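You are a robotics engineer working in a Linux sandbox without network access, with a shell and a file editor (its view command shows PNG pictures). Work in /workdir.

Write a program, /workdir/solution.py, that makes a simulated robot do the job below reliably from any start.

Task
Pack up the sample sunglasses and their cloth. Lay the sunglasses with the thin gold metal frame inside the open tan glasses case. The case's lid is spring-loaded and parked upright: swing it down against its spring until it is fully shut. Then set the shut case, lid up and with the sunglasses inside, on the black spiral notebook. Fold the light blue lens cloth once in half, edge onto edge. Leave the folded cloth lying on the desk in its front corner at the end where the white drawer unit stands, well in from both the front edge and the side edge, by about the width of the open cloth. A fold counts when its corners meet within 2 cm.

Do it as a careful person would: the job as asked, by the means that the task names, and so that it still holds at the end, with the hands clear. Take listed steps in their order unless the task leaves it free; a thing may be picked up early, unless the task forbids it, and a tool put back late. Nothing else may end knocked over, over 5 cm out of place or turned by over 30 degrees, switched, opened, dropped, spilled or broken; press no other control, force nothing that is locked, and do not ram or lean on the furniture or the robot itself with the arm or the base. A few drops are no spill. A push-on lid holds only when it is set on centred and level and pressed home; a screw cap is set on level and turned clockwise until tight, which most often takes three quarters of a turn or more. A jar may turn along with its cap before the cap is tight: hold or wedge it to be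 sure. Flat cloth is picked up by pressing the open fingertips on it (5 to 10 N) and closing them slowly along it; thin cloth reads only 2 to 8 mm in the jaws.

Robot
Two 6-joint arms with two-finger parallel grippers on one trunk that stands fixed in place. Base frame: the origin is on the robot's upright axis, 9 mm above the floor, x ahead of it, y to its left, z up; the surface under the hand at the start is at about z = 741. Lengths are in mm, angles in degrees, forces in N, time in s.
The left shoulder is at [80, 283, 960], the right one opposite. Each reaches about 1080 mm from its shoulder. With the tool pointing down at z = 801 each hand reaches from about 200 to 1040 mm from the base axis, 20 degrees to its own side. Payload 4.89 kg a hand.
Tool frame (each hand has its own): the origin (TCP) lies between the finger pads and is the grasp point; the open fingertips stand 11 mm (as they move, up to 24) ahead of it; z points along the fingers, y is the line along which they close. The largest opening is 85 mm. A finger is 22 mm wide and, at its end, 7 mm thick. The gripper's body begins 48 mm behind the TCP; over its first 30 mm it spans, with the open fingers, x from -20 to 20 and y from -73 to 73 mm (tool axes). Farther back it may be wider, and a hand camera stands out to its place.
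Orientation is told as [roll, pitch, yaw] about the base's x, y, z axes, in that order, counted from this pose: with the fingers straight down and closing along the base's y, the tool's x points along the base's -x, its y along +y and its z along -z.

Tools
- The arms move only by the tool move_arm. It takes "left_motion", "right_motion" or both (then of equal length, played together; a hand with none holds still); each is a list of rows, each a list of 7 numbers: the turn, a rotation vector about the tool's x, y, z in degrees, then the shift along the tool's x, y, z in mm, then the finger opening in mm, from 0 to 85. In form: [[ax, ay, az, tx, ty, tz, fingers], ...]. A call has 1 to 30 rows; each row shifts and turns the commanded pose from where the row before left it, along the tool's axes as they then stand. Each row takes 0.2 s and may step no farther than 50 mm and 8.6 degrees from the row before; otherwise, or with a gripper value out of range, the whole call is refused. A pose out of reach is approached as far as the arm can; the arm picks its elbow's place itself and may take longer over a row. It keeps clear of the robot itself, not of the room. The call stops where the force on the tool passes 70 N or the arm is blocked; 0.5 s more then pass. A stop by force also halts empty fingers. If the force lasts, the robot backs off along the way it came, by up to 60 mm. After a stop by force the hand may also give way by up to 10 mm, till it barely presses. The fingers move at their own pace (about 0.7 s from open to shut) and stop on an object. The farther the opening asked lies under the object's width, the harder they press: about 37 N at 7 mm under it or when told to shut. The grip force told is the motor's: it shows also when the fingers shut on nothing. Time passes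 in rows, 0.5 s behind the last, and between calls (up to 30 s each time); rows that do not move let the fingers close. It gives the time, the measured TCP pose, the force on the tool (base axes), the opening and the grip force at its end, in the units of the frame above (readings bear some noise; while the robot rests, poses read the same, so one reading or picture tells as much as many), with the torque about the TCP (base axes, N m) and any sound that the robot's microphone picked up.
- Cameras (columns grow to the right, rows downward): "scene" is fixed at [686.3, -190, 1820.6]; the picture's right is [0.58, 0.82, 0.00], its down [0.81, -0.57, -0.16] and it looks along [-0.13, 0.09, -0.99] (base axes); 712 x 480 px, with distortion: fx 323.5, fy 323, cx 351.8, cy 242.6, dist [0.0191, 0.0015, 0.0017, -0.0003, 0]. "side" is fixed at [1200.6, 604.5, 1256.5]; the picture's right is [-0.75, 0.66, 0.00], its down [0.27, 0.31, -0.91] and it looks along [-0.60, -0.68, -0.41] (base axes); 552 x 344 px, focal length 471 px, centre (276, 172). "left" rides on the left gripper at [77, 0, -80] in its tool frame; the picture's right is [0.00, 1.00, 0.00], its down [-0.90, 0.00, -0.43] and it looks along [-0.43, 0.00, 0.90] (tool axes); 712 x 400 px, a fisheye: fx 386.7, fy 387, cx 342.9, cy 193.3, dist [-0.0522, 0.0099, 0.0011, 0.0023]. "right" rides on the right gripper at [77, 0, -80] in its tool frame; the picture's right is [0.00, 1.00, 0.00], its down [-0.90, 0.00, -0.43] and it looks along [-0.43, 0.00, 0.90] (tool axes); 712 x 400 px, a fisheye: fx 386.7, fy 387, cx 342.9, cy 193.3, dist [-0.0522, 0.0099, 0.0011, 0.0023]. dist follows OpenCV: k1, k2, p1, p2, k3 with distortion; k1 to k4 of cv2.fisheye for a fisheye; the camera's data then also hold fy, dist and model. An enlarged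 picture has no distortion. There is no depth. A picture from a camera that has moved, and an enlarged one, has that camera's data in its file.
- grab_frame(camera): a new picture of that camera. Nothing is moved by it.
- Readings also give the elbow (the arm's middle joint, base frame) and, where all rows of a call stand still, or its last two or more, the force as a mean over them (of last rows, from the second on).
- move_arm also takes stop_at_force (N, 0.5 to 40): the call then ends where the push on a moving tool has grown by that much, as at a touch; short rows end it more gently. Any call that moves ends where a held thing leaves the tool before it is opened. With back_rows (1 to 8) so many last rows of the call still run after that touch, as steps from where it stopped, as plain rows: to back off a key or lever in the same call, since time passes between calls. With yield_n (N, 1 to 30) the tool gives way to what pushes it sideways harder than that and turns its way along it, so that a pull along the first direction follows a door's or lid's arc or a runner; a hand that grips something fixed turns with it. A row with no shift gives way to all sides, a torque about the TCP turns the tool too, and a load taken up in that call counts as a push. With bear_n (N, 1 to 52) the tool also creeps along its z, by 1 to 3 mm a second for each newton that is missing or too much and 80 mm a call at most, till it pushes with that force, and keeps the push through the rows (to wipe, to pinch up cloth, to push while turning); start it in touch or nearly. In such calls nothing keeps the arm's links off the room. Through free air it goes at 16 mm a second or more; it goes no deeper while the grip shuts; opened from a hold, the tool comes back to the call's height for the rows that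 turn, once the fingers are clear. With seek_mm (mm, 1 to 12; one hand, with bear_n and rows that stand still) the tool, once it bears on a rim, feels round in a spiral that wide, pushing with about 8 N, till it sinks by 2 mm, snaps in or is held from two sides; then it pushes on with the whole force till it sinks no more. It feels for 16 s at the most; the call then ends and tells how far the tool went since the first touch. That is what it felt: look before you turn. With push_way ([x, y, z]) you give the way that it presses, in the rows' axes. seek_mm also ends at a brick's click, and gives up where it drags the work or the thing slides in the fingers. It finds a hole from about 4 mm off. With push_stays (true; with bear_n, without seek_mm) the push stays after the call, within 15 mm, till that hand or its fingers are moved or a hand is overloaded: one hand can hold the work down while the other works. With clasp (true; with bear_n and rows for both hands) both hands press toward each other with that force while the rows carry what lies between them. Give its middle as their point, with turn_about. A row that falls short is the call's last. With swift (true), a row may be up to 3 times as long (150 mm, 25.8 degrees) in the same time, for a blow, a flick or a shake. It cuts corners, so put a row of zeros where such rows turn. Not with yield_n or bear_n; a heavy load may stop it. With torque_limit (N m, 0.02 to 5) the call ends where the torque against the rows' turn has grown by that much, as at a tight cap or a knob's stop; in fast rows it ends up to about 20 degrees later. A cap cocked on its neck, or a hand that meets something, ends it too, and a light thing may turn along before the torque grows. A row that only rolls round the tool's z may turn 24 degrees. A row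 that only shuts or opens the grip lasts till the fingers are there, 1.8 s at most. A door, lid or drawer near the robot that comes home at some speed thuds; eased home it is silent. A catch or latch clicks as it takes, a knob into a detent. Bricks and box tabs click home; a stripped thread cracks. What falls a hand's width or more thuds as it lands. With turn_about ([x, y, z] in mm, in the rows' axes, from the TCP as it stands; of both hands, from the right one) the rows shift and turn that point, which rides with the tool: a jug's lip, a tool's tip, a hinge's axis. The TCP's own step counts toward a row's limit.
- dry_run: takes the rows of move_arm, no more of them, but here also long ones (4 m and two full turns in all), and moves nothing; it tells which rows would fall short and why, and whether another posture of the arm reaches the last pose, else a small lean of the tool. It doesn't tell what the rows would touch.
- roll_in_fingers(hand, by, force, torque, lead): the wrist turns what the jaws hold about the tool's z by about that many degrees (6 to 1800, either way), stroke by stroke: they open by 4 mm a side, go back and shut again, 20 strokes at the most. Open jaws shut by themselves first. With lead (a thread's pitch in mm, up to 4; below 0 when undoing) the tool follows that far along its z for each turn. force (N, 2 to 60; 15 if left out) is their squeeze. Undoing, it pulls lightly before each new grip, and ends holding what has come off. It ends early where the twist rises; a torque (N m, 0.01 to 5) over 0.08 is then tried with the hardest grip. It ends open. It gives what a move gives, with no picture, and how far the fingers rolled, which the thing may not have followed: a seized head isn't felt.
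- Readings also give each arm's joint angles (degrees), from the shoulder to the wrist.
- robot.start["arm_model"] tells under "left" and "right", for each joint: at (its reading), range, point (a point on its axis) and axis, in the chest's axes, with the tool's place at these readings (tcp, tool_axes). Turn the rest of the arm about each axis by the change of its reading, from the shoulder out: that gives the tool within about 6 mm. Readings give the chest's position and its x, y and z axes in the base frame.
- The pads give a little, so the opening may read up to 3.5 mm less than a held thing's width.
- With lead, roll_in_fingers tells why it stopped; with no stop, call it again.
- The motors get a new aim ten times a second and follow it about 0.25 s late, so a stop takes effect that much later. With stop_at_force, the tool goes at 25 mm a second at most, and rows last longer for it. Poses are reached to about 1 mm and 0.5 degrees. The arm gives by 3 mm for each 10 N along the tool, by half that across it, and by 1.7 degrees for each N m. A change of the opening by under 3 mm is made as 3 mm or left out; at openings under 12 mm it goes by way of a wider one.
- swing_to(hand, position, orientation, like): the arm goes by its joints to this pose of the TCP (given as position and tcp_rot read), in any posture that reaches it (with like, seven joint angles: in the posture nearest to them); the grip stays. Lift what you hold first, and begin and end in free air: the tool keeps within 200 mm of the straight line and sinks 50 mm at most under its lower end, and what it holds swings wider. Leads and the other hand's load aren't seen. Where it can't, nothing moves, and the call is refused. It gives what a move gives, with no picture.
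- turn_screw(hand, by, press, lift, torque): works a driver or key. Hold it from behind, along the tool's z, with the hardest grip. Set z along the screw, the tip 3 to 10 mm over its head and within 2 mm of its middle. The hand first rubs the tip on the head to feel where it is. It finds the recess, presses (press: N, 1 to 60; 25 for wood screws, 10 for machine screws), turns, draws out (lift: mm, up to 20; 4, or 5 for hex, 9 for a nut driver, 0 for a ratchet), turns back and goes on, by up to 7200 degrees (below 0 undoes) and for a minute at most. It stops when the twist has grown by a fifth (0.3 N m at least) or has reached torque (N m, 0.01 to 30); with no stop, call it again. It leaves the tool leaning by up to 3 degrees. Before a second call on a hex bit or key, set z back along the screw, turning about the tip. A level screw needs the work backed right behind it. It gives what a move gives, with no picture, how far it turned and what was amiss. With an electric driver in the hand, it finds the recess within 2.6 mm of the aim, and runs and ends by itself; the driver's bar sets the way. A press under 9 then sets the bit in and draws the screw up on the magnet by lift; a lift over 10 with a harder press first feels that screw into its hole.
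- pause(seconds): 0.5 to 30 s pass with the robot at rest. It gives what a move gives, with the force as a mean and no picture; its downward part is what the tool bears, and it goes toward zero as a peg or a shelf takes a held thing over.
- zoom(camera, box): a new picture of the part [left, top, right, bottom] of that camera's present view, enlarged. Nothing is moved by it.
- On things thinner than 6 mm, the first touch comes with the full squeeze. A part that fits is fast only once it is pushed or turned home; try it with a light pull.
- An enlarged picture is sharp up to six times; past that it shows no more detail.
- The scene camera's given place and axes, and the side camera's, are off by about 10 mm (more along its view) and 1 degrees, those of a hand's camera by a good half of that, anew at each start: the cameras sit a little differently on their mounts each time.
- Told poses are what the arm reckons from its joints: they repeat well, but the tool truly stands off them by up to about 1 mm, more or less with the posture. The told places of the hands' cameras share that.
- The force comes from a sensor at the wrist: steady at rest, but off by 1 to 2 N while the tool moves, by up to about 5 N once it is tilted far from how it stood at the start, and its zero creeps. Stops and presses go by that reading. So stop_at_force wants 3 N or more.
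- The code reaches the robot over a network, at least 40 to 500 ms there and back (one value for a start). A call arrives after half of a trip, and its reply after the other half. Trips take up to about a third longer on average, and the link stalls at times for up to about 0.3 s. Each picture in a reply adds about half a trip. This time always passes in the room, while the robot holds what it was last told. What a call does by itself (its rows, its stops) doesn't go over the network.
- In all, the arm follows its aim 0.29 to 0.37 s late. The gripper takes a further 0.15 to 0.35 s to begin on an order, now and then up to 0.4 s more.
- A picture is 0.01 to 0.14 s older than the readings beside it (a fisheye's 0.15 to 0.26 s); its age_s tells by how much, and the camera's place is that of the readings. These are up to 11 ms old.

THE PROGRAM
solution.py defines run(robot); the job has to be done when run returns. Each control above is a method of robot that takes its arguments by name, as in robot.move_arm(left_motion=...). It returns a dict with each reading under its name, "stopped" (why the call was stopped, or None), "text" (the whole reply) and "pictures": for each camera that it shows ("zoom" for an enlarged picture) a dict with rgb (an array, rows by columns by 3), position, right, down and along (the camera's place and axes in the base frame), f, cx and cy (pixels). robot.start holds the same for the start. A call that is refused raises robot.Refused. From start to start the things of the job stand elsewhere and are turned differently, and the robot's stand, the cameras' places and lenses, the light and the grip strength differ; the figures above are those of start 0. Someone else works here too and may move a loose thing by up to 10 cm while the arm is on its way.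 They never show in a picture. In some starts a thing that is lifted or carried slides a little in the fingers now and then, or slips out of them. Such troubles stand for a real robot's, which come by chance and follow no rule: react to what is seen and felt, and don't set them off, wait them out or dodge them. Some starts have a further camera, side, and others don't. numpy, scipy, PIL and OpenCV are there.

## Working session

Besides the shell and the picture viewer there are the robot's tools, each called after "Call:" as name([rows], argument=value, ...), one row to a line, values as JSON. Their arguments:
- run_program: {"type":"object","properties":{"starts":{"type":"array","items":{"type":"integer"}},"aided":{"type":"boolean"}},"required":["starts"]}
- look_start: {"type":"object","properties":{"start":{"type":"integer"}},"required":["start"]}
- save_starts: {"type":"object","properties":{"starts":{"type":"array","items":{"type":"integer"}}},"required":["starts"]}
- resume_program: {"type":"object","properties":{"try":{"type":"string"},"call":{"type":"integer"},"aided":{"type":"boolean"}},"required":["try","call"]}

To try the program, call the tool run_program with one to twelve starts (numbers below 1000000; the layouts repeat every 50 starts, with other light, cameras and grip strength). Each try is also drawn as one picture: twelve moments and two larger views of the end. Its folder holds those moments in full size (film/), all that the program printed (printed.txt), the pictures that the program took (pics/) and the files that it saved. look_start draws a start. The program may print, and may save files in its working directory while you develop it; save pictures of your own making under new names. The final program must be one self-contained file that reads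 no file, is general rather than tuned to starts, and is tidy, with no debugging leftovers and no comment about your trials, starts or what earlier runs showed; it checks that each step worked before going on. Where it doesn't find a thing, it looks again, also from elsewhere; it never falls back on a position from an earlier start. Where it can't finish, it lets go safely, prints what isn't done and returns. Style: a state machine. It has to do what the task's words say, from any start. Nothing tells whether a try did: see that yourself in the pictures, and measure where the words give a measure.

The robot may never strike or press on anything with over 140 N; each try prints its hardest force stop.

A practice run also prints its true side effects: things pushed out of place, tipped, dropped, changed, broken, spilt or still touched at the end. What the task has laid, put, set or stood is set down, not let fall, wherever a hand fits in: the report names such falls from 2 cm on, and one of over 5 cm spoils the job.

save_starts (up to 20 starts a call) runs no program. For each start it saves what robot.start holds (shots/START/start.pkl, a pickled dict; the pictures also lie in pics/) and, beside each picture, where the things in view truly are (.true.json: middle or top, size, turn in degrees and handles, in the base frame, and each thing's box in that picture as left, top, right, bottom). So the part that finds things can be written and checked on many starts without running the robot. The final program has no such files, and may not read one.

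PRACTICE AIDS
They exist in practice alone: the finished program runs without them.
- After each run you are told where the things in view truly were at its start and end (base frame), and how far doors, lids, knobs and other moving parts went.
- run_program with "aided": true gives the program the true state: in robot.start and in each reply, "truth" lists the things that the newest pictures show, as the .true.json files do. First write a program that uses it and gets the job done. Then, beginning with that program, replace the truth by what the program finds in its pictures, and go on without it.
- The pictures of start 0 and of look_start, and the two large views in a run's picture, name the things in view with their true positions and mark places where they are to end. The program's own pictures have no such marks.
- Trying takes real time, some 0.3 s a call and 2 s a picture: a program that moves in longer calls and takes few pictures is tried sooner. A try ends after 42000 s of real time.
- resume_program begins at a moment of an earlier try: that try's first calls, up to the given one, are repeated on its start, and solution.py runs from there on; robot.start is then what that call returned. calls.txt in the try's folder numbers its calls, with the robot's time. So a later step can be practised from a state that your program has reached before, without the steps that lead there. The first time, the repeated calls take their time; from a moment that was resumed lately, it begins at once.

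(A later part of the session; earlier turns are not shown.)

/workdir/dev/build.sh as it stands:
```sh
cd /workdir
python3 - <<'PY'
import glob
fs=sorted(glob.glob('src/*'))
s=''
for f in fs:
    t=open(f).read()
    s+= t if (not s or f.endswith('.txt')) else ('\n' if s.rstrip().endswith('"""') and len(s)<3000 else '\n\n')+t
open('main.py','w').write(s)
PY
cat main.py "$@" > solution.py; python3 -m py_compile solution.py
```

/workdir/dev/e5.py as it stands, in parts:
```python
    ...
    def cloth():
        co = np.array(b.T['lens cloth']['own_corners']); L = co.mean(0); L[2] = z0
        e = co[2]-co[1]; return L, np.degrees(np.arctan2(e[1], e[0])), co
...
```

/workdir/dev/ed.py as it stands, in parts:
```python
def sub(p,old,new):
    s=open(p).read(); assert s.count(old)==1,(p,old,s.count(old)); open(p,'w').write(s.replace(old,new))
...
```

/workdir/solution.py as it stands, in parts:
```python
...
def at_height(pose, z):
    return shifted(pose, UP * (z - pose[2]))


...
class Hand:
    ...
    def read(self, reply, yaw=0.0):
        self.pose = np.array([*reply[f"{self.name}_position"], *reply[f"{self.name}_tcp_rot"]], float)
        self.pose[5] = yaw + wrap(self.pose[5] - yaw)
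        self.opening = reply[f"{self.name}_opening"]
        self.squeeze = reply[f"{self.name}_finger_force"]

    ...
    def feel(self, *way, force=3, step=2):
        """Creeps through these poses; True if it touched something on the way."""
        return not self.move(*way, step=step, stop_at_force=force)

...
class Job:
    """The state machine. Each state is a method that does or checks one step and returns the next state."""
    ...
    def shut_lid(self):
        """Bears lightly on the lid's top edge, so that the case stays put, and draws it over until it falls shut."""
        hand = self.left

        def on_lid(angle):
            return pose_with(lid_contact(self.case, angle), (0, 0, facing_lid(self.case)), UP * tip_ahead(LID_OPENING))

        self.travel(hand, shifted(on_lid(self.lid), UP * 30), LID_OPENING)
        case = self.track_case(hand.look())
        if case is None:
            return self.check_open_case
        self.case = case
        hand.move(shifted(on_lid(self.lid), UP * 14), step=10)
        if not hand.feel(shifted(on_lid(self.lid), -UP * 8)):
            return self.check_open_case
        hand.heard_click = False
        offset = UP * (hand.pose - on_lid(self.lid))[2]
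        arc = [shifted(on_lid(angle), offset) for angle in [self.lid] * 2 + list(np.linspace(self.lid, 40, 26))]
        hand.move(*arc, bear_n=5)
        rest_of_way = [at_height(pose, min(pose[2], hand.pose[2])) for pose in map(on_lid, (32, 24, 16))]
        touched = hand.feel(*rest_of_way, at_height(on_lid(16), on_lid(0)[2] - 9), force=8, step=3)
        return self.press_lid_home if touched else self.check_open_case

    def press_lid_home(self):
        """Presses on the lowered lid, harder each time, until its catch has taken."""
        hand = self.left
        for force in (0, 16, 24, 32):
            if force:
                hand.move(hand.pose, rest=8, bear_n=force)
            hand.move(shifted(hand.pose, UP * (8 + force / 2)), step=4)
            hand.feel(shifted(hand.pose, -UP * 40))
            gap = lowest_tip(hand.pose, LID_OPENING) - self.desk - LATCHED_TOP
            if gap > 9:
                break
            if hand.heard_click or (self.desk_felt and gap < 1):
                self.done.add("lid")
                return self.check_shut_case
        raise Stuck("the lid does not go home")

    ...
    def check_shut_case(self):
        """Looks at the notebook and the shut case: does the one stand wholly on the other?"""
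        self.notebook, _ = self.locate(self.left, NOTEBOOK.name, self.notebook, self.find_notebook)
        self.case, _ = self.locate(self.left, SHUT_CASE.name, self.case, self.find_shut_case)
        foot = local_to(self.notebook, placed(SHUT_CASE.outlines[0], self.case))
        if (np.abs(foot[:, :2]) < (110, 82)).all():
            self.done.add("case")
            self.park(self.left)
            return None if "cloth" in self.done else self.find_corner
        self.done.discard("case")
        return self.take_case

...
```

```bash
cd /workdir && cat src/20_finding.py; cat dev/hooks.py; cat dev/ed.py dev/rep.py dev/last.sh dev/mkresume.py dev/stop_lid.py
```

```text
Spot = namedtuple("Spot", "centre yaw score")
Patch = namedtuple("Patch", "centre yaw size points")
Shape = namedtuple("Shape", "name tone outlines level band period contrast covered enough judge")


def ramp(value, none, full):
    return np.clip((value - none) / (full - none), 0, 1)


def placed(points, spot):
    return points @ turn(UP * spot.yaw).T + spot.centre


def local_to(spot, points):
    return (points - spot.centre) @ turn(UP * spot.yaw)


def resampled(corners, spacing):
    """Evenly spaced points along a closed outline."""
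    ring = np.vstack([corners, corners[:1]]).astype(float)
    run = np.append(0, np.cumsum(np.linalg.norm(np.diff(ring, axis=0), axis=1)))
    stops = np.linspace(0, run[-1], int(run[-1] / spacing), endpoint=False)
    return np.column_stack([np.interp(stops, run, column) for column in ring.T])


def rounded_box(length, width, radius, z, spacing=6):
    signs = ((1, 1), (-1, 1), (-1, -1), (1, -1))
    return resampled([np.array([sx * (length / 2 - radius), sy * (width / 2 - radius), z])
                      + radius * heading(90 * quarter + angle)
                      for quarter, (sx, sy) in enumerate(signs) for angle in range(0, 91, 15)], spacing)


def outward(outline):
    """Outward normals of a level, anticlockwise outline."""
    normals = np.cross(np.roll(outline, -1, 0) - np.roll(outline, 1, 0), UP)
    return normals / np.linalg.norm(normals, axis=1, keepdims=True)


def lens_outlines():
    flat = np.array([(9.5, 5), (11, -3), (15, -11), (22, -16), (38, -14.5), (54, -9), (60, -2), (63, 10),
                     (62, 15), (50, 16.5), (30, 15.5), (15, 12)])
    lens = resampled(np.column_stack([flat, 23 - 6 * (flat[:, 0] / 63) ** 2]), 4)
    return [lens, lens[::-1] * [-1, 1, 1]]


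def wood_colour(view):
    red, green, blue = cv2.split(view.soft)
    wood = (red > 1.15 * green) & (red > 1.8 * blue) & (red > 70)
    return np.median(view.soft[wood], axis=0) if wood.sum() > 2000 else np.array([165, 100, 50], np.float32)


def shades(view):
    """Brightness and warmth of each pixel, both 1 for the desk's wood."""
    rgb, wood = view.soft, wood_colour(view)
    return rgb.max(-1) / wood[0], (rgb[..., 0] - rgb[..., 2]) / (wood[0] - wood[2])


def gleam(view):
    """How much yellower than the wood the thin things in a view are."""
    (red, green, blue), wood = cv2.split(view.soft), wood_colour(view)
    hue = (wood[1] - wood[2]) / (wood[0] - wood[2]) + 0.05
    yellow = np.maximum(green - blue - hue * (red - blue), 0) / wood[0]
    return yellow - cv2.morphologyEx(cv2.GaussianBlur(yellow, (0, 0), 2), cv2.MORPH_OPEN, np.ones((19, 19)))


# A tone marks each pixel: 1 if it looks like the thing, -1 if like the thing's surroundings.

def lens_tone(view):
    bright, warm = shades(view)
    light = np.abs(warm) + 0.6 * bright
    wires = cv2.morphologyEx(light, cv2.MORPH_TOPHAT, np.ones((9, 9)))
    return cv2.erode(1 - 2 * ramp(light + wires, 0.45, 0.9), np.ones((3, 3)))


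def lining_tone(view):
    bright, warm = shades(view)
    return ramp(bright + warm, 0.55, 0.35) - ramp(warm, 0.15, 0.4)


def notebook_tone(view):
    bright, warm = shades(view)
    grey = ramp(np.abs(warm), 0.4, 0.22) * ramp(bright, 1.0, 0.7) * ramp(bright, 0.18, 0.3)
    return grey - np.maximum(ramp(warm, 0.3, 0.55), ramp(bright, 0.9, 1.2))


def leather_tone(view):
    bright, warm = shades(view)
    colour = np.log(view.rgb + 40)
    grain = np.linalg.norm(cv2.GaussianBlur(colour, (0, 0), 1.8) - cv2.GaussianBlur(colour, (0, 0), 4), axis=-1)
    smooth = ramp(cv2.GaussianBlur(grain, (0, 0), 1.5), 0.03, 0.008)
    return smooth * (1 + ramp(warm, 0.15, 0.3) * ramp(bright, 0.4, 0.55) * ramp(warm / (bright + 0.01), 1.05, 0.88)) - 1


def wood_tone(view):
    bright, warm = shades(view)
    return 2 * ramp(warm / (bright + 0.05), 0.6, 1.0) - 1


def search(view, tone, shape, near, reach, count):
    """The places and turns, within reach of a point, at which a shape best covers its tone."""
    cell = 3.0
    radius = max(np.linalg.norm(outline[:, :2], axis=1).max() for outline in shape.outlines) + shape.band[1]
    half = int(radius / cell) + 1
    grid = level_grid(near, near[2] + shape.level, reach + half * cell, cell)
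    plan, seen = view.sample(tone, grid)

    def filled(yaw, grown):
        mask = np.zeros((2 * half + 1,) * 2, np.float32)
        for outline in shape.outlines:
            points = (outline + (grown - cell / 2) * outward(outline)) @ turn(UP * yaw).T
            cv2.fillPoly(mask, [np.round((points[:, :2] / cell + half) * 16).astype(np.int32)], 1, shift=4)
        return mask

    yaws, responses = np.arange(0, min(shape.period, 180), 6), []
    for yaw in yaws:
        inside = filled(yaw, shape.band[0])
        around = filled(yaw, shape.band[1]) - inside
        responses.append(cv2.matchTemplate(plan * seen, inside / inside.sum() - around / around.sum(), cv2.TM_CCORR))
    best, turns = np.max(responses, 0), yaws[np.argmax(responses, 0)]
    peaks = np.argwhere((best == cv2.dilate(best, np.ones((7, 7)))) & (best > 0.15))
    peaks = sorted(map(tuple, peaks), key=lambda peak: -best[peak])[:count]
    return [Spot(grid[row + half, column + half] - UP * shape.level, turns[row, column], 0) for row, column in peaks]


def edge_offsets(view, points, normals):
    """For each outline point: how far out the nearest strong edge lies, its contrast, and if it is in sight."""
    pixel = np.clip(np.linalg.norm(points.mean(0) - view.position) / view.focal[0], 0.7, 2.0)
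    steps = np.arange(-12, 13) * pixel / 2
    colours, seen = view.sample(view.soft, points[:, None] + steps[:, None] * normals[:, None])
    change = np.linalg.norm(colours[:, 6:] - colours[:, :-6], axis=-1)
    peak = change.argmax(1)
    crisp = (peak > 0) & (peak < change.shape[1] - 1)
    return steps[3:-3][peak], change.max(1) * crisp, seen.all(1)


def fit_outline(view, points, normals, spot, contrast):
    """Moves an outline onto the edges near it; the score is the share of it that has an edge."""
    moves = np.array(list(itertools.product(range(-3, 4), repeat=2)), float) @ np.eye(2, 3)
    lever = np.degrees(1 / np.linalg.norm(points[:, :2], axis=1).max())
    for step in (2.5, 1.0):
        trials = []
        for yaw in spot.yaw + np.arange(-3, 4) * step * lever:
            sides = [view.sample(view.soft, placed(points + way * (step + 0.5) * normals, spot._replace(yaw=yaw))
                                 + step * moves[:, None]) for way in (-0.8, 0.8)]
            change = np.linalg.norm(sides[0][0] - sides[1][0], axis=-1) * sides[0][1] * sides[1][1]
            merit = np.tanh(change / (2.5 * contrast)).mean(1)
            trials.append(Spot(spot.centre + step * moves[merit.argmax()], yaw, merit.max()))
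        spot = max(trials, key=lambda trial: trial.score)
    for _ in range(4):
        spin = turn(UP * spot.yaw)
        offsets, strength, seen = edge_offsets(view, placed(points, spot), normals @ spin.T)
        weight = seen * ramp(strength, contrast / 2, 1.5 * contrast) / (1 + (offsets / 2) ** 2)
        effect = np.column_stack([normals[:, :2], np.radians(np.cross(points, normals)[:, 2])])
        dx, dy, dyaw = np.linalg.solve(effect.T * weight @ effect + np.eye(3), effect.T * weight @ offsets)
        support = (seen & (strength > contrast) & (np.abs(offsets) < 3)).sum() / max(seen.sum(), 0.75 * len(seen))
        spot = Spot(spot.centre + spin @ [dx, dy, 0], wrap(spot.yaw + dyaw), support)
    return spot


def cover(view, tone, outline):
    """How well the inside of an outline shows the tone."""
    middle = outline.mean(0)
    values, seen = view.sample(tone, middle + np.array([0.25, 0.5, 0.65, 0.8])[:, None, None] * (outline - middle))
    return float(np.mean((values[seen] + 1) / 2)) if seen.any() else 0.0


def find(view, shape, near, reach):
    """Where a thing of this shape stands, within reach of a point on its support; None if it isn't seen."""
    tone = shape.tone(view).astype(np.float32)
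    found = []
    for rough in search(view, tone, shape, near, reach, 6):
        for flip in range(0, shape.period, 180):
            spot = fit_outline(view, *edges_of(shape), rough._replace(yaw=rough.yaw + flip), shape.contrast)
            covered = min(cover(view, tone, placed(outline, spot)) for outline in shape.outlines)
            spot = spot._replace(score=spot.score * ramp(covered, *shape.covered))
            found.append(shape.judge(view, tone, spot) if shape.judge else spot)
    return max((spot for spot in found if spot.score >= shape.enough), key=lambda spot: spot.score, default=None)


def track(view, points, normals, spot):
    """A known thing seen in part from close by; None if it no longer stands where it stood."""
    seen = view.sample(view.clear, placed(points, spot)[None])[1][0]
    if seen.sum() < 20:
        return spot
    spot = fit_outline(view, points[seen], normals[seen], spot, 30)
    return spot if spot.score > 0.65 else None


def edges_of(shape):
    return np.vstack(shape.outlines), np.vstack([outward(outline) for outline in shape.outlines])


def judge_gold_frame(view, tone, spot):
    """Keeps a pair of dark patches only if a light, yellow bridge joins them and a light rim runs round them."""
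    points, normals = edges_of(GLASSES)
    rim, _ = view.sample(tone, placed(points + np.arange(4)[:, None, None] * normals, spot))
    bridge = placed(np.array([[(x, y, 23) for x in range(-6, 7, 2)] for y in range(8, 14)]), spot)
    light, _ = view.sample(tone, bridge)
    red, green, blue = view.sample(view.soft, bridge)[0].mean((0, 1))
    gold = ramp(light.min(0).mean(), 0.3, -0.3) * ramp(green / (red + 1), 0.45, 0.55) * ramp(green - blue, 0, 10)
    return spot._replace(score=spot.score * gold * ramp(np.mean(rim.min(0) < 0.6), 0.5, 0.8))


def lid_axes(angle):
    return turn([-angle, 0, 0])


def lid_edges(angle):
    """The outline of the lid's lining and its normals, in the case's frame."""
    points, normals = edges_of(OPEN_CASE)
    return (points - HINGE) @ lid_axes(angle).T + HINGE, normals @ lid_axes(angle).T


def lid_angle(view, tone, case):
    """How far the lid of this case stands open, and how well the picture bears that out."""
    fits = [(0.0, 0)]
    for angle in range(30, 116, 2):
        sight = local_to(case, view.position) - HINGE
        if sight @ lid_axes(angle)[:, 2] < -0.12 * np.linalg.norm(sight):
            points, normals = lid_edges(angle)
            (inner, outer), seen = view.sample(tone, placed(points + np.array([[[-5]], [[4]]]) * normals, case))
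            fits.append((np.mean(ramp(inner, -1, 1) * ramp(inner - outer, 0, 1.5) * seen.all(0)), angle))
    return max(fits)[::-1]


def judge_raised_lid(view, tone, spot):
    """Turns a dark opening so that the hinge is at its +y side, and marks it down if no lid stands there."""
    sides = [spot, spot._replace(yaw=wrap(spot.yaw + 180))]
    proofs = [lid_angle(view, tone, side)[1] for side in sides]
    return sides[np.argmax(proofs)]._replace(score=spot.score * (0.6 + 0.4 * ramp(max(proofs), 0.3, 0.7)))


HINGE = np.array([0.0, 39.5, 22.0])
GLASSES = Shape("gold sunglasses", lens_tone, lens_outlines(), 21, (-2, 4), 360, 20, (0.2, 0.6), 0.5, judge_gold_frame)
OPEN_CASE = Shape("open case", lining_tone, [rounded_box(162, 72, 11, 22)], 22, (0, 6), 180, 30, (0.3, 0.75), 0.35, judge_raised_lid)
SHUT_CASE = Shape("shut case", leather_tone, [rounded_box(167, 77, 14, 38)], 38, (-5, 5), 180, 7, (0.3, 0.8), 0.65, None)
NOTEBOOK = Shape("notebook", notebook_tone, [rounded_box(210, 152, 3, 12)], 12, (0, 12), 180, 20, (0.2, 0.8), 0.45, None)
CLOTH_SIZE = 150
CLOTH_OUTLINE = rounded_box(CLOTH_SIZE, CLOTH_SIZE, 1, 1)


def find_desk_corner(view, z):
    """The desk's front corner at the drawer unit's end; its x runs along the side edge, its y along the front edge."""
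    tone = wood_tone(view).astype(np.float32)
    fits = []
    for yaw in np.arange(-20, 20.1, 0.5):
        grid = placed(level_grid((0, 0), 0, 450, 3), Spot(view.onto(view.centre, z), yaw, 0))
        plan, seen = view.sample(tone, grid)
        seen[:8] = seen[:, :8] = False
        edges = []
        for wood, known in ((plan, seen), (plan.T, seen.T)):
            rise = sum((np.roll(wood, -gap, 1) - np.roll(wood, gap, 1)) / 4
                       * np.roll(known, -gap, 1) * np.roll(known, gap, 1) for gap in (1, 4))
            stretch = cv2.blur(rise, (1, 35), anchor=(0, 0), borderType=cv2.BORDER_CONSTANT).clip(0)
            edges.append(np.sqrt(stretch * np.roll(stretch, -35, 0)))
        enclosed = np.flip(np.flip((plan > 0.4) & seen).cumsum(0).cumsum(1))
        merit = np.sqrt(edges[0] * edges[1].T) * ramp(enclosed / (enclosed.max() + 1), 0.7, 0.9)
        fits.append(Spot(grid.reshape(-1, 3)[merit.argmax()], yaw, merit.max()))
    corner = max(fits, key=lambda fit: fit.score)
    return corner if corner.score > 0.45 else None


def patch_of(points, z):
    """The rectangle round some level points. Its x points away from the robot, along the short side if there is one."""
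    (x, y), sides, yaw = cv2.minAreaRect(points[:, :2].astype(np.float32))
    period = 180 if min(sides) < 0.8 * max(sides) else 90
    patch = Patch(np.array([x, y, z]), wrap(yaw + 90 * np.argmin(sides), period), None, points)
    return patch._replace(size=np.ptp(local_to(patch, points), axis=0)[:2] + 1)


def find_gold_frame(view, near, reach):
    """The gold sunglasses, however they lie, as the rectangle round their frame with its x along them."""
    grid = level_grid(near, near[2] + 22, reach + 75, 1.0)
    gold, seen = view.sample(gleam(view), grid)
    for least, join in ((0.03, 7), (0.02, 9), (0.045, 7), (0.013, 9), (0.02, 17)):
        wires = cv2.morphologyEx((gold * seen > least).astype(np.uint8), cv2.MORPH_OPEN, np.ones((2, 2)))
        labels = cv2.connectedComponents(cv2.dilate(wires, np.ones((join, join))))[1] * wires
        amounts = np.bincount(labels.ravel(), (gold * wires).ravel())
        for label in sorted(np.flatnonzero(amounts > 10), key=lambda label: -amounts[label]):
            frame = patch_of(grid[labels == label], near[2])
            if 14 < frame.size[0] < 70 and 128 < frame.size[1] < 158:
                return frame._replace(yaw=frame.yaw + 90, size=frame.size[::-1])
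    return None


def find_cloth(view, near, reach):
    """The bluest light patch of fitting size on the wood, as the rectangle round it."""
    grid = level_grid(near, near[2] + 1, reach + CLOTH_SIZE / 2, 1.0)
    layers = [np.log((view.soft[..., 2] + 5) / (view.soft[..., 0] + 5)), shades(view)[0], wood_tone(view)]
    plan, seen = view.sample(np.dstack(layers).astype(np.float32), grid)
    blueness, bright, wood = cv2.split(plan)
    blueness[~seen | (bright < 0.35)] = -9
    seeds = cv2.erode(np.where(bright > 0.55, blueness, -9), np.ones((25, 25)))
    while seeds.max() > 0:
        seed = np.unravel_index(seeds.argmax(), seeds.shape)
        alike = cv2.morphologyEx((blueness > seeds[seed] - 0.2).astype(np.uint8), cv2.MORPH_CLOSE, np.ones((5, 5)))
        _, labels = cv2.connectedComponents(cv2.morphologyEx(alike, cv2.MORPH_OPEN, np.ones((5, 5))))
        patch = labels == labels[seed]
        seeds[patch] = -9
        around = np.abs(cv2.distanceTransform((~patch).astype(np.uint8), cv2.DIST_L2, 3) - 14) < 7
        if 0.2 < patch.sum() / CLOTH_SIZE ** 2 < 1.15 and np.mean(wood[around] > -0.3) > 0.35:
            return patch_of(grid[patch], near[2])
    return None


def fold_gap(view, cloth):
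    """How far the corners of a folded cloth's upper layer lie short of the lower ones; below 0 if beyond them."""
    surplus = 2 * cloth.size[0] - CLOTH_SIZE + 3
    if len(cloth.points) < 0.9 * cloth.size.prod():
        return -surplus
    depths, seams = np.arange(7, cloth.size[0] - 25), []
    for side in (-1, 1):
        strip = np.array([[(cloth.size[0] / 2 - depth, side * y, 1) for depth in depths] for y in range(56, 64)])
        shade = np.log(view.sample(view.soft, placed(strip, cloth))[0].mean((0, 2)))
        seams.append(depths[2 + np.argmax(np.abs(shade[3:] - shade[:-3]) > 0.05)])
    return max(surplus, np.mean(seams) if min(seams) > 12 else 0)


# ---- dev hooks ----
import pickle, json, functools, time, builtins
np.set_printoptions(precision=1, suppress=True, linewidth=250)
_T = {}; _meta = []; _prev = {}; _state = ['start']; _clock=[0]
def _log(*a):
    with open('log.txt', 'a') as f: f.write(' '.join(map(str, a)) + '\n')
class _Spy:
    def __init__(s, r): s.r = r; s.start = r.start; s.Refused = r.Refused; s.note(r.start)
    def note(s, rep):
        _clock[0] = rep.get('clock', _clock[0])
        for t in rep.get('truth') or []: _T[t['name']] = t
        snd = [v for k, v in rep.items() if 'sound' in k or 'hear' in k]
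        if snd: _log('      SOUND', snd, 'click' in rep['text'])
        for n, t in _T.items():
            if n in ('gold sunglasses', 'tan glasses case', 'notebook', 'lens cloth', 'eraser', 'caliper', 'tan case lid'):
                c = np.array(t['centre'])
                if n in _prev and np.abs(c - _prev[n]).max() > 2: _log('      MOVED', n, _prev[n], c, t.get('yaw'), t.get('tilt'), t.get('now', ''))
                if n not in _prev or np.abs(c - _prev[n]).max() > 2: _prev[n] = c
        return rep
    def __getattr__(s, k):
        def call(**kw):
            rep = getattr(s.r, k)(**kw)
            if k == 'move_arm':
                h = 'left' if 'left_motion' in kw else 'right'
                _log(f"  {rep['clock']:.1f}", h[0], rep[h+'_position'], rep[h+'_tcp_rot'], 'F', rep[h+'_contact_force'], 'open', rep[h+'_opening'], rep[h+'_finger_force'], {a: b for a, b in kw.items() if 'motion' not in a} or '', (rep['stopped'] or '')[:70])
            if k == 'dry_run' and 'short' in rep['text']: _log('   dry', rep['text'][:150])
            return s.note(rep)
        return call
_look = Hand.look
def _look2(s):
    v = _look(s)
    _meta.append(dict(tag=_state[0], hand=s.name, pos=s.pose[:3], rot=s.pose[3:], opening=s.opening, mount=s.mount, desk=_job[0].desk, truth=json.loads(json.dumps(_T, default=lambda a: a.tolist())), cam={k: x for k, x in v.picture.items() if k != 'rgb'}))
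    pickle.dump(_meta, open('meta.pkl', 'wb')); _log('   pic', len(_meta)-1)
    return v
Hand.look = _look2
_N = {'gold sunglasses': ('gold sunglasses', 0), 'open case': ('tan glasses case', 0), 'shut case': ('tan glasses case', 0), 'notebook': ('notebook', 90)}
def _err(name, s):
    if s is None: return 'None'
    t = _T.get(_N.get(name, [0])[0]); e = ''
    if t:
        tr = Spot(np.array(t['centre']), t['yaw'] + _N[name][1], 0); e = 'err %s' % np.append(local_to(tr, s.centre)[:2], wrap(s.yaw - tr.yaw, 180))
    return '%s %.1f score %.2f %s' % (s.centre, s.yaw, s.score, e)
_find = find; _depth = [0]
def find(view, shape, near, reach):
    _depth[0] += 1; s = _find(view, shape, near, reach); _depth[0] -= 1; _log('   find', shape.name, _err(shape.name, s)); return s
_fit = fit_outline
def fit_outline(view, p, n, spot, c):
    s = _fit(view, p, n, spot, c)
    if not _depth[0]: _log('   fit', len(p), 'moved', local_to(spot, s.centre)[:2], '%.1f' % wrap(s.yaw - spot.yaw), 'score %.2f' % s.score)
    return s
_cal = calibrate
def calibrate(*a):
    r = _cal(*a); _log('   cal', r, 'true z', _T.get('notebook', {}).get('foot_top_z')); return r
_fc = find_cloth
def _cloth_truth():
    t = _T.get('lens cloth')
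    if not t: return ''
    c = np.array(t['own_corners']); return 'TRUE gaps %s %s top %.0f' % (c[0]-c[3], c[1]-c[2], t['top_z']-c[:,2].min())
def find_cloth(*a):
    c = _fc(*a); _log('   cloth', c and (c.centre, round(c.yaw,1), c.size, round(len(c.points)/c.size.prod(),2)), _cloth_truth()); return c
_fd = find_desk_corner
def find_desk_corner(*a):
    c = _fd(*a); t = _T.get('desk right corner'); _log('   corner', c, t and c and (local_to(c, np.array(t.get('centre', t.get('top')))), t['yaw']+90)); return c
_job = [None]
def _run(self):
    _job[0] = self
    state, visits = _first(self), Counter()
    while state:
        visits[state] += 1; _state[0] = state.__name__; _log('STATE', state.__name__, 'desk %.1f' % self.desk, self.lid, self.hold if state.__name__ == 'lay_glasses' else '')
        if visits[state] > self.VISITS: raise Stuck(f"no progress at '{state.__name__}'")
        try: state = state()
        except Stuck as e: _log('STUCK', e); raise
        state = _redirect(self, state)
    _log('END', _clock[0], dict(Counter({k.__name__: v for k, v in visits.items()})))
def _redirect(job, state): return state
Job.run = _run
_main = run
def run(robot): _main(_Spy(robot))
_lay = Job.lay_glasses
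def _inhand(job, name, h):
    t = _T.get(name)
    if t: _log('      INHAND', name, into_tool(h.pose, np.array(t['centre'])), '%.0f' % wrap(t['yaw'] - h.pose[5], 180), t.get('tilt'))
_holds = Hand.holds
def _holds2(s, w):
    r = _holds(s, w)
    _inhand(_job[0], 'gold sunglasses' if w is GLASSES_WIDTH else 'tan glasses case', s)
    return r
Hand.holds = _holds2

def _first(job): return job.survey
_fg = find_gold_frame
def find_gold_frame(*a):
    f = _fg(*a); t = _T.get('gold sunglasses')
    _log('   frame', f and (_err('gold sunglasses', Spot(f.centre, f.yaw, 0)), f.size, _job[0].case and np.abs(local_to(_job[0].case, f.points)[:, :2]).max(0)), t and (t.get('tilt'), t['foot_top_z'])); return f
_fgap = fold_gap
def fold_gap(*a):
    g = _fgap(*a); _log('   TRUE? est gap %.0f' % g); return g
def sub(p,old,new):
    s=open(p).read(); assert s.count(old)==1,(p,old,s.count(old)); open(p,'w').write(s.replace(old,new))
def cut(p,a,b,new):
    s=open(p).read(); i=s.index(a); j=s.index(b,i); open(p,'w').write(s[:i]+new+s[j:])
G,F,M,P,J,C=['/workdir/src/'+n for n in ('10_geometry.py','20_finding.py','30_motion.py','40_planning.py','50_job.py','60_cloth.py.txt')]
import sys,glob,re
for r in sorted(glob.glob('/workdir/runs/%s_*'%sys.argv[1]),key=lambda r:int(r.split('start')[-1])):
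    L=open(r+'/log.txt').read().splitlines()
    st=[l.split()[1] for l in L if l.startswith('STATE')]
    nom='survey check_open_case take_glasses lay_glasses free_left_hand check_open_case shut_lid press_lid_home check_shut_case take_case set_case release_case check_shut_case find_corner check_cloth pinch_cloth fold_cloth release_cloth check_cloth check_corners check_shut_case'.split()
    g=[l[l.index('TRUE'):] for l in L if 'TRUE gaps' in l]
    print(r.split('/')[-1],L[-1][:60].split('{')[0],'nominal' if st==nom else ' '.join(st), g[-1] if g else '', 'SLIP'*sum('held thing' in l for l in L))
cd /workdir; d=$(ls -d runs/* | tail -1); echo $d; grep -v "   pic" $d/log.txt | sed 's/np.float64//g' | cut -c1-${1:-170}
# usage: mkresume.py run state [extra python]  -> dev/xr.py
import sys,pickle,numpy as np
meta=pickle.load(open(f'/workdir/runs/{sys.argv[1]}/meta.pkl','rb'))
import re
cal=re.findall(r'cal \(array\((\[.*?\])\)',open(f'/workdir/runs/{sys.argv[1]}/log.txt').read())
L=[m for m in meta if m['hand']=='left'][-1]; R=[m for m in meta if m['hand']=='right'][-1]
rm=R['mount'].tolist() if R['mount'].any() else eval(cal[-1] if len(cal)>2 else cal[0])
T=[m for m in meta if m['tag']!='survey'][0]['truth']
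keep={k:T[k] for k in ('gold sunglasses','tan glasses case','notebook')}
open('/workdir/dev/xr.py','w').write(f'''
def _first(job):
    for k,v in {keep!r}.items(): _T.setdefault(k,v)
    job.left.mount=np.array({L['mount'].tolist()}); job.right.mount=np.array({rm}); job.desk={float(L['desk'])}; job.desk_felt=True
    sp=lambda n,a=0: Spot(job.on_desk(_T[n]['centre']),_T[n]['yaw']+a,1)
    job.glasses,job.case,job.notebook,job.lid=sp('gold sunglasses'),sp('tan glasses case'),sp('notebook',90),100
    job.hold=Hold(0,0,0,1,1)
    {sys.argv[3] if len(sys.argv)>3 else ''}
    return job.{sys.argv[2]}
''')
def _redirect(job, state): return None if state == job.take_case else state
```

```bash
cd /workdir && python3 - <<'E'
exec(open('dev/ed.py').read())
sub(J,'''        touched = hand.feel(*rest_of_way, at_height(on_lid(16), on_lid(0)[2] - 9), force=8, step=3)
        return self.press_lid_home if touched else self.check_open_case
''','''        if hand.feel(*rest_of_way, at_height(on_lid(16), on_lid(0)[2] - 9), force=8, step=3):
            return self.press_lid_home
        return self.check_shut_case if hand.heard_click else self.check_open_case
''')
sub(J,'''                self.done.add("lid")
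                return self.check_shut_case
''','''                return self.check_shut_case
''')
sub(J,'''does the one stand wholly on the other?"""
''','''does the one stand wholly on the other?"""
        self.done.add("lid")
''')
open('src/00_head.py','w').write('''"""Packs the gold sunglasses into their case, sets the case on the notebook and folds the lens cloth.

The left hand deals with the sunglasses and the case, the right hand with the cloth. Everything is found with
the hand cameras. Lengths are in mm, angles in degrees, forces in N. The state machine is the class Job.
"""
''')
E
bash dev/build.sh dev/hooks.py; head -12 solution.py
```

```text
"""Packs the gold sunglasses into their case, sets the case on the notebook and folds the lens cloth.

The left hand deals with the sunglasses and the case, the right hand with the cloth. Everything is found with
the hand cameras. Lengths are in mm, angles in degrees, forces in N. The state machine is the class Job.
"""

import itertools
from collections import Counter, namedtuple

import cv2
import numpy as np
from scipy.ndimage import maximum_filter1d
```

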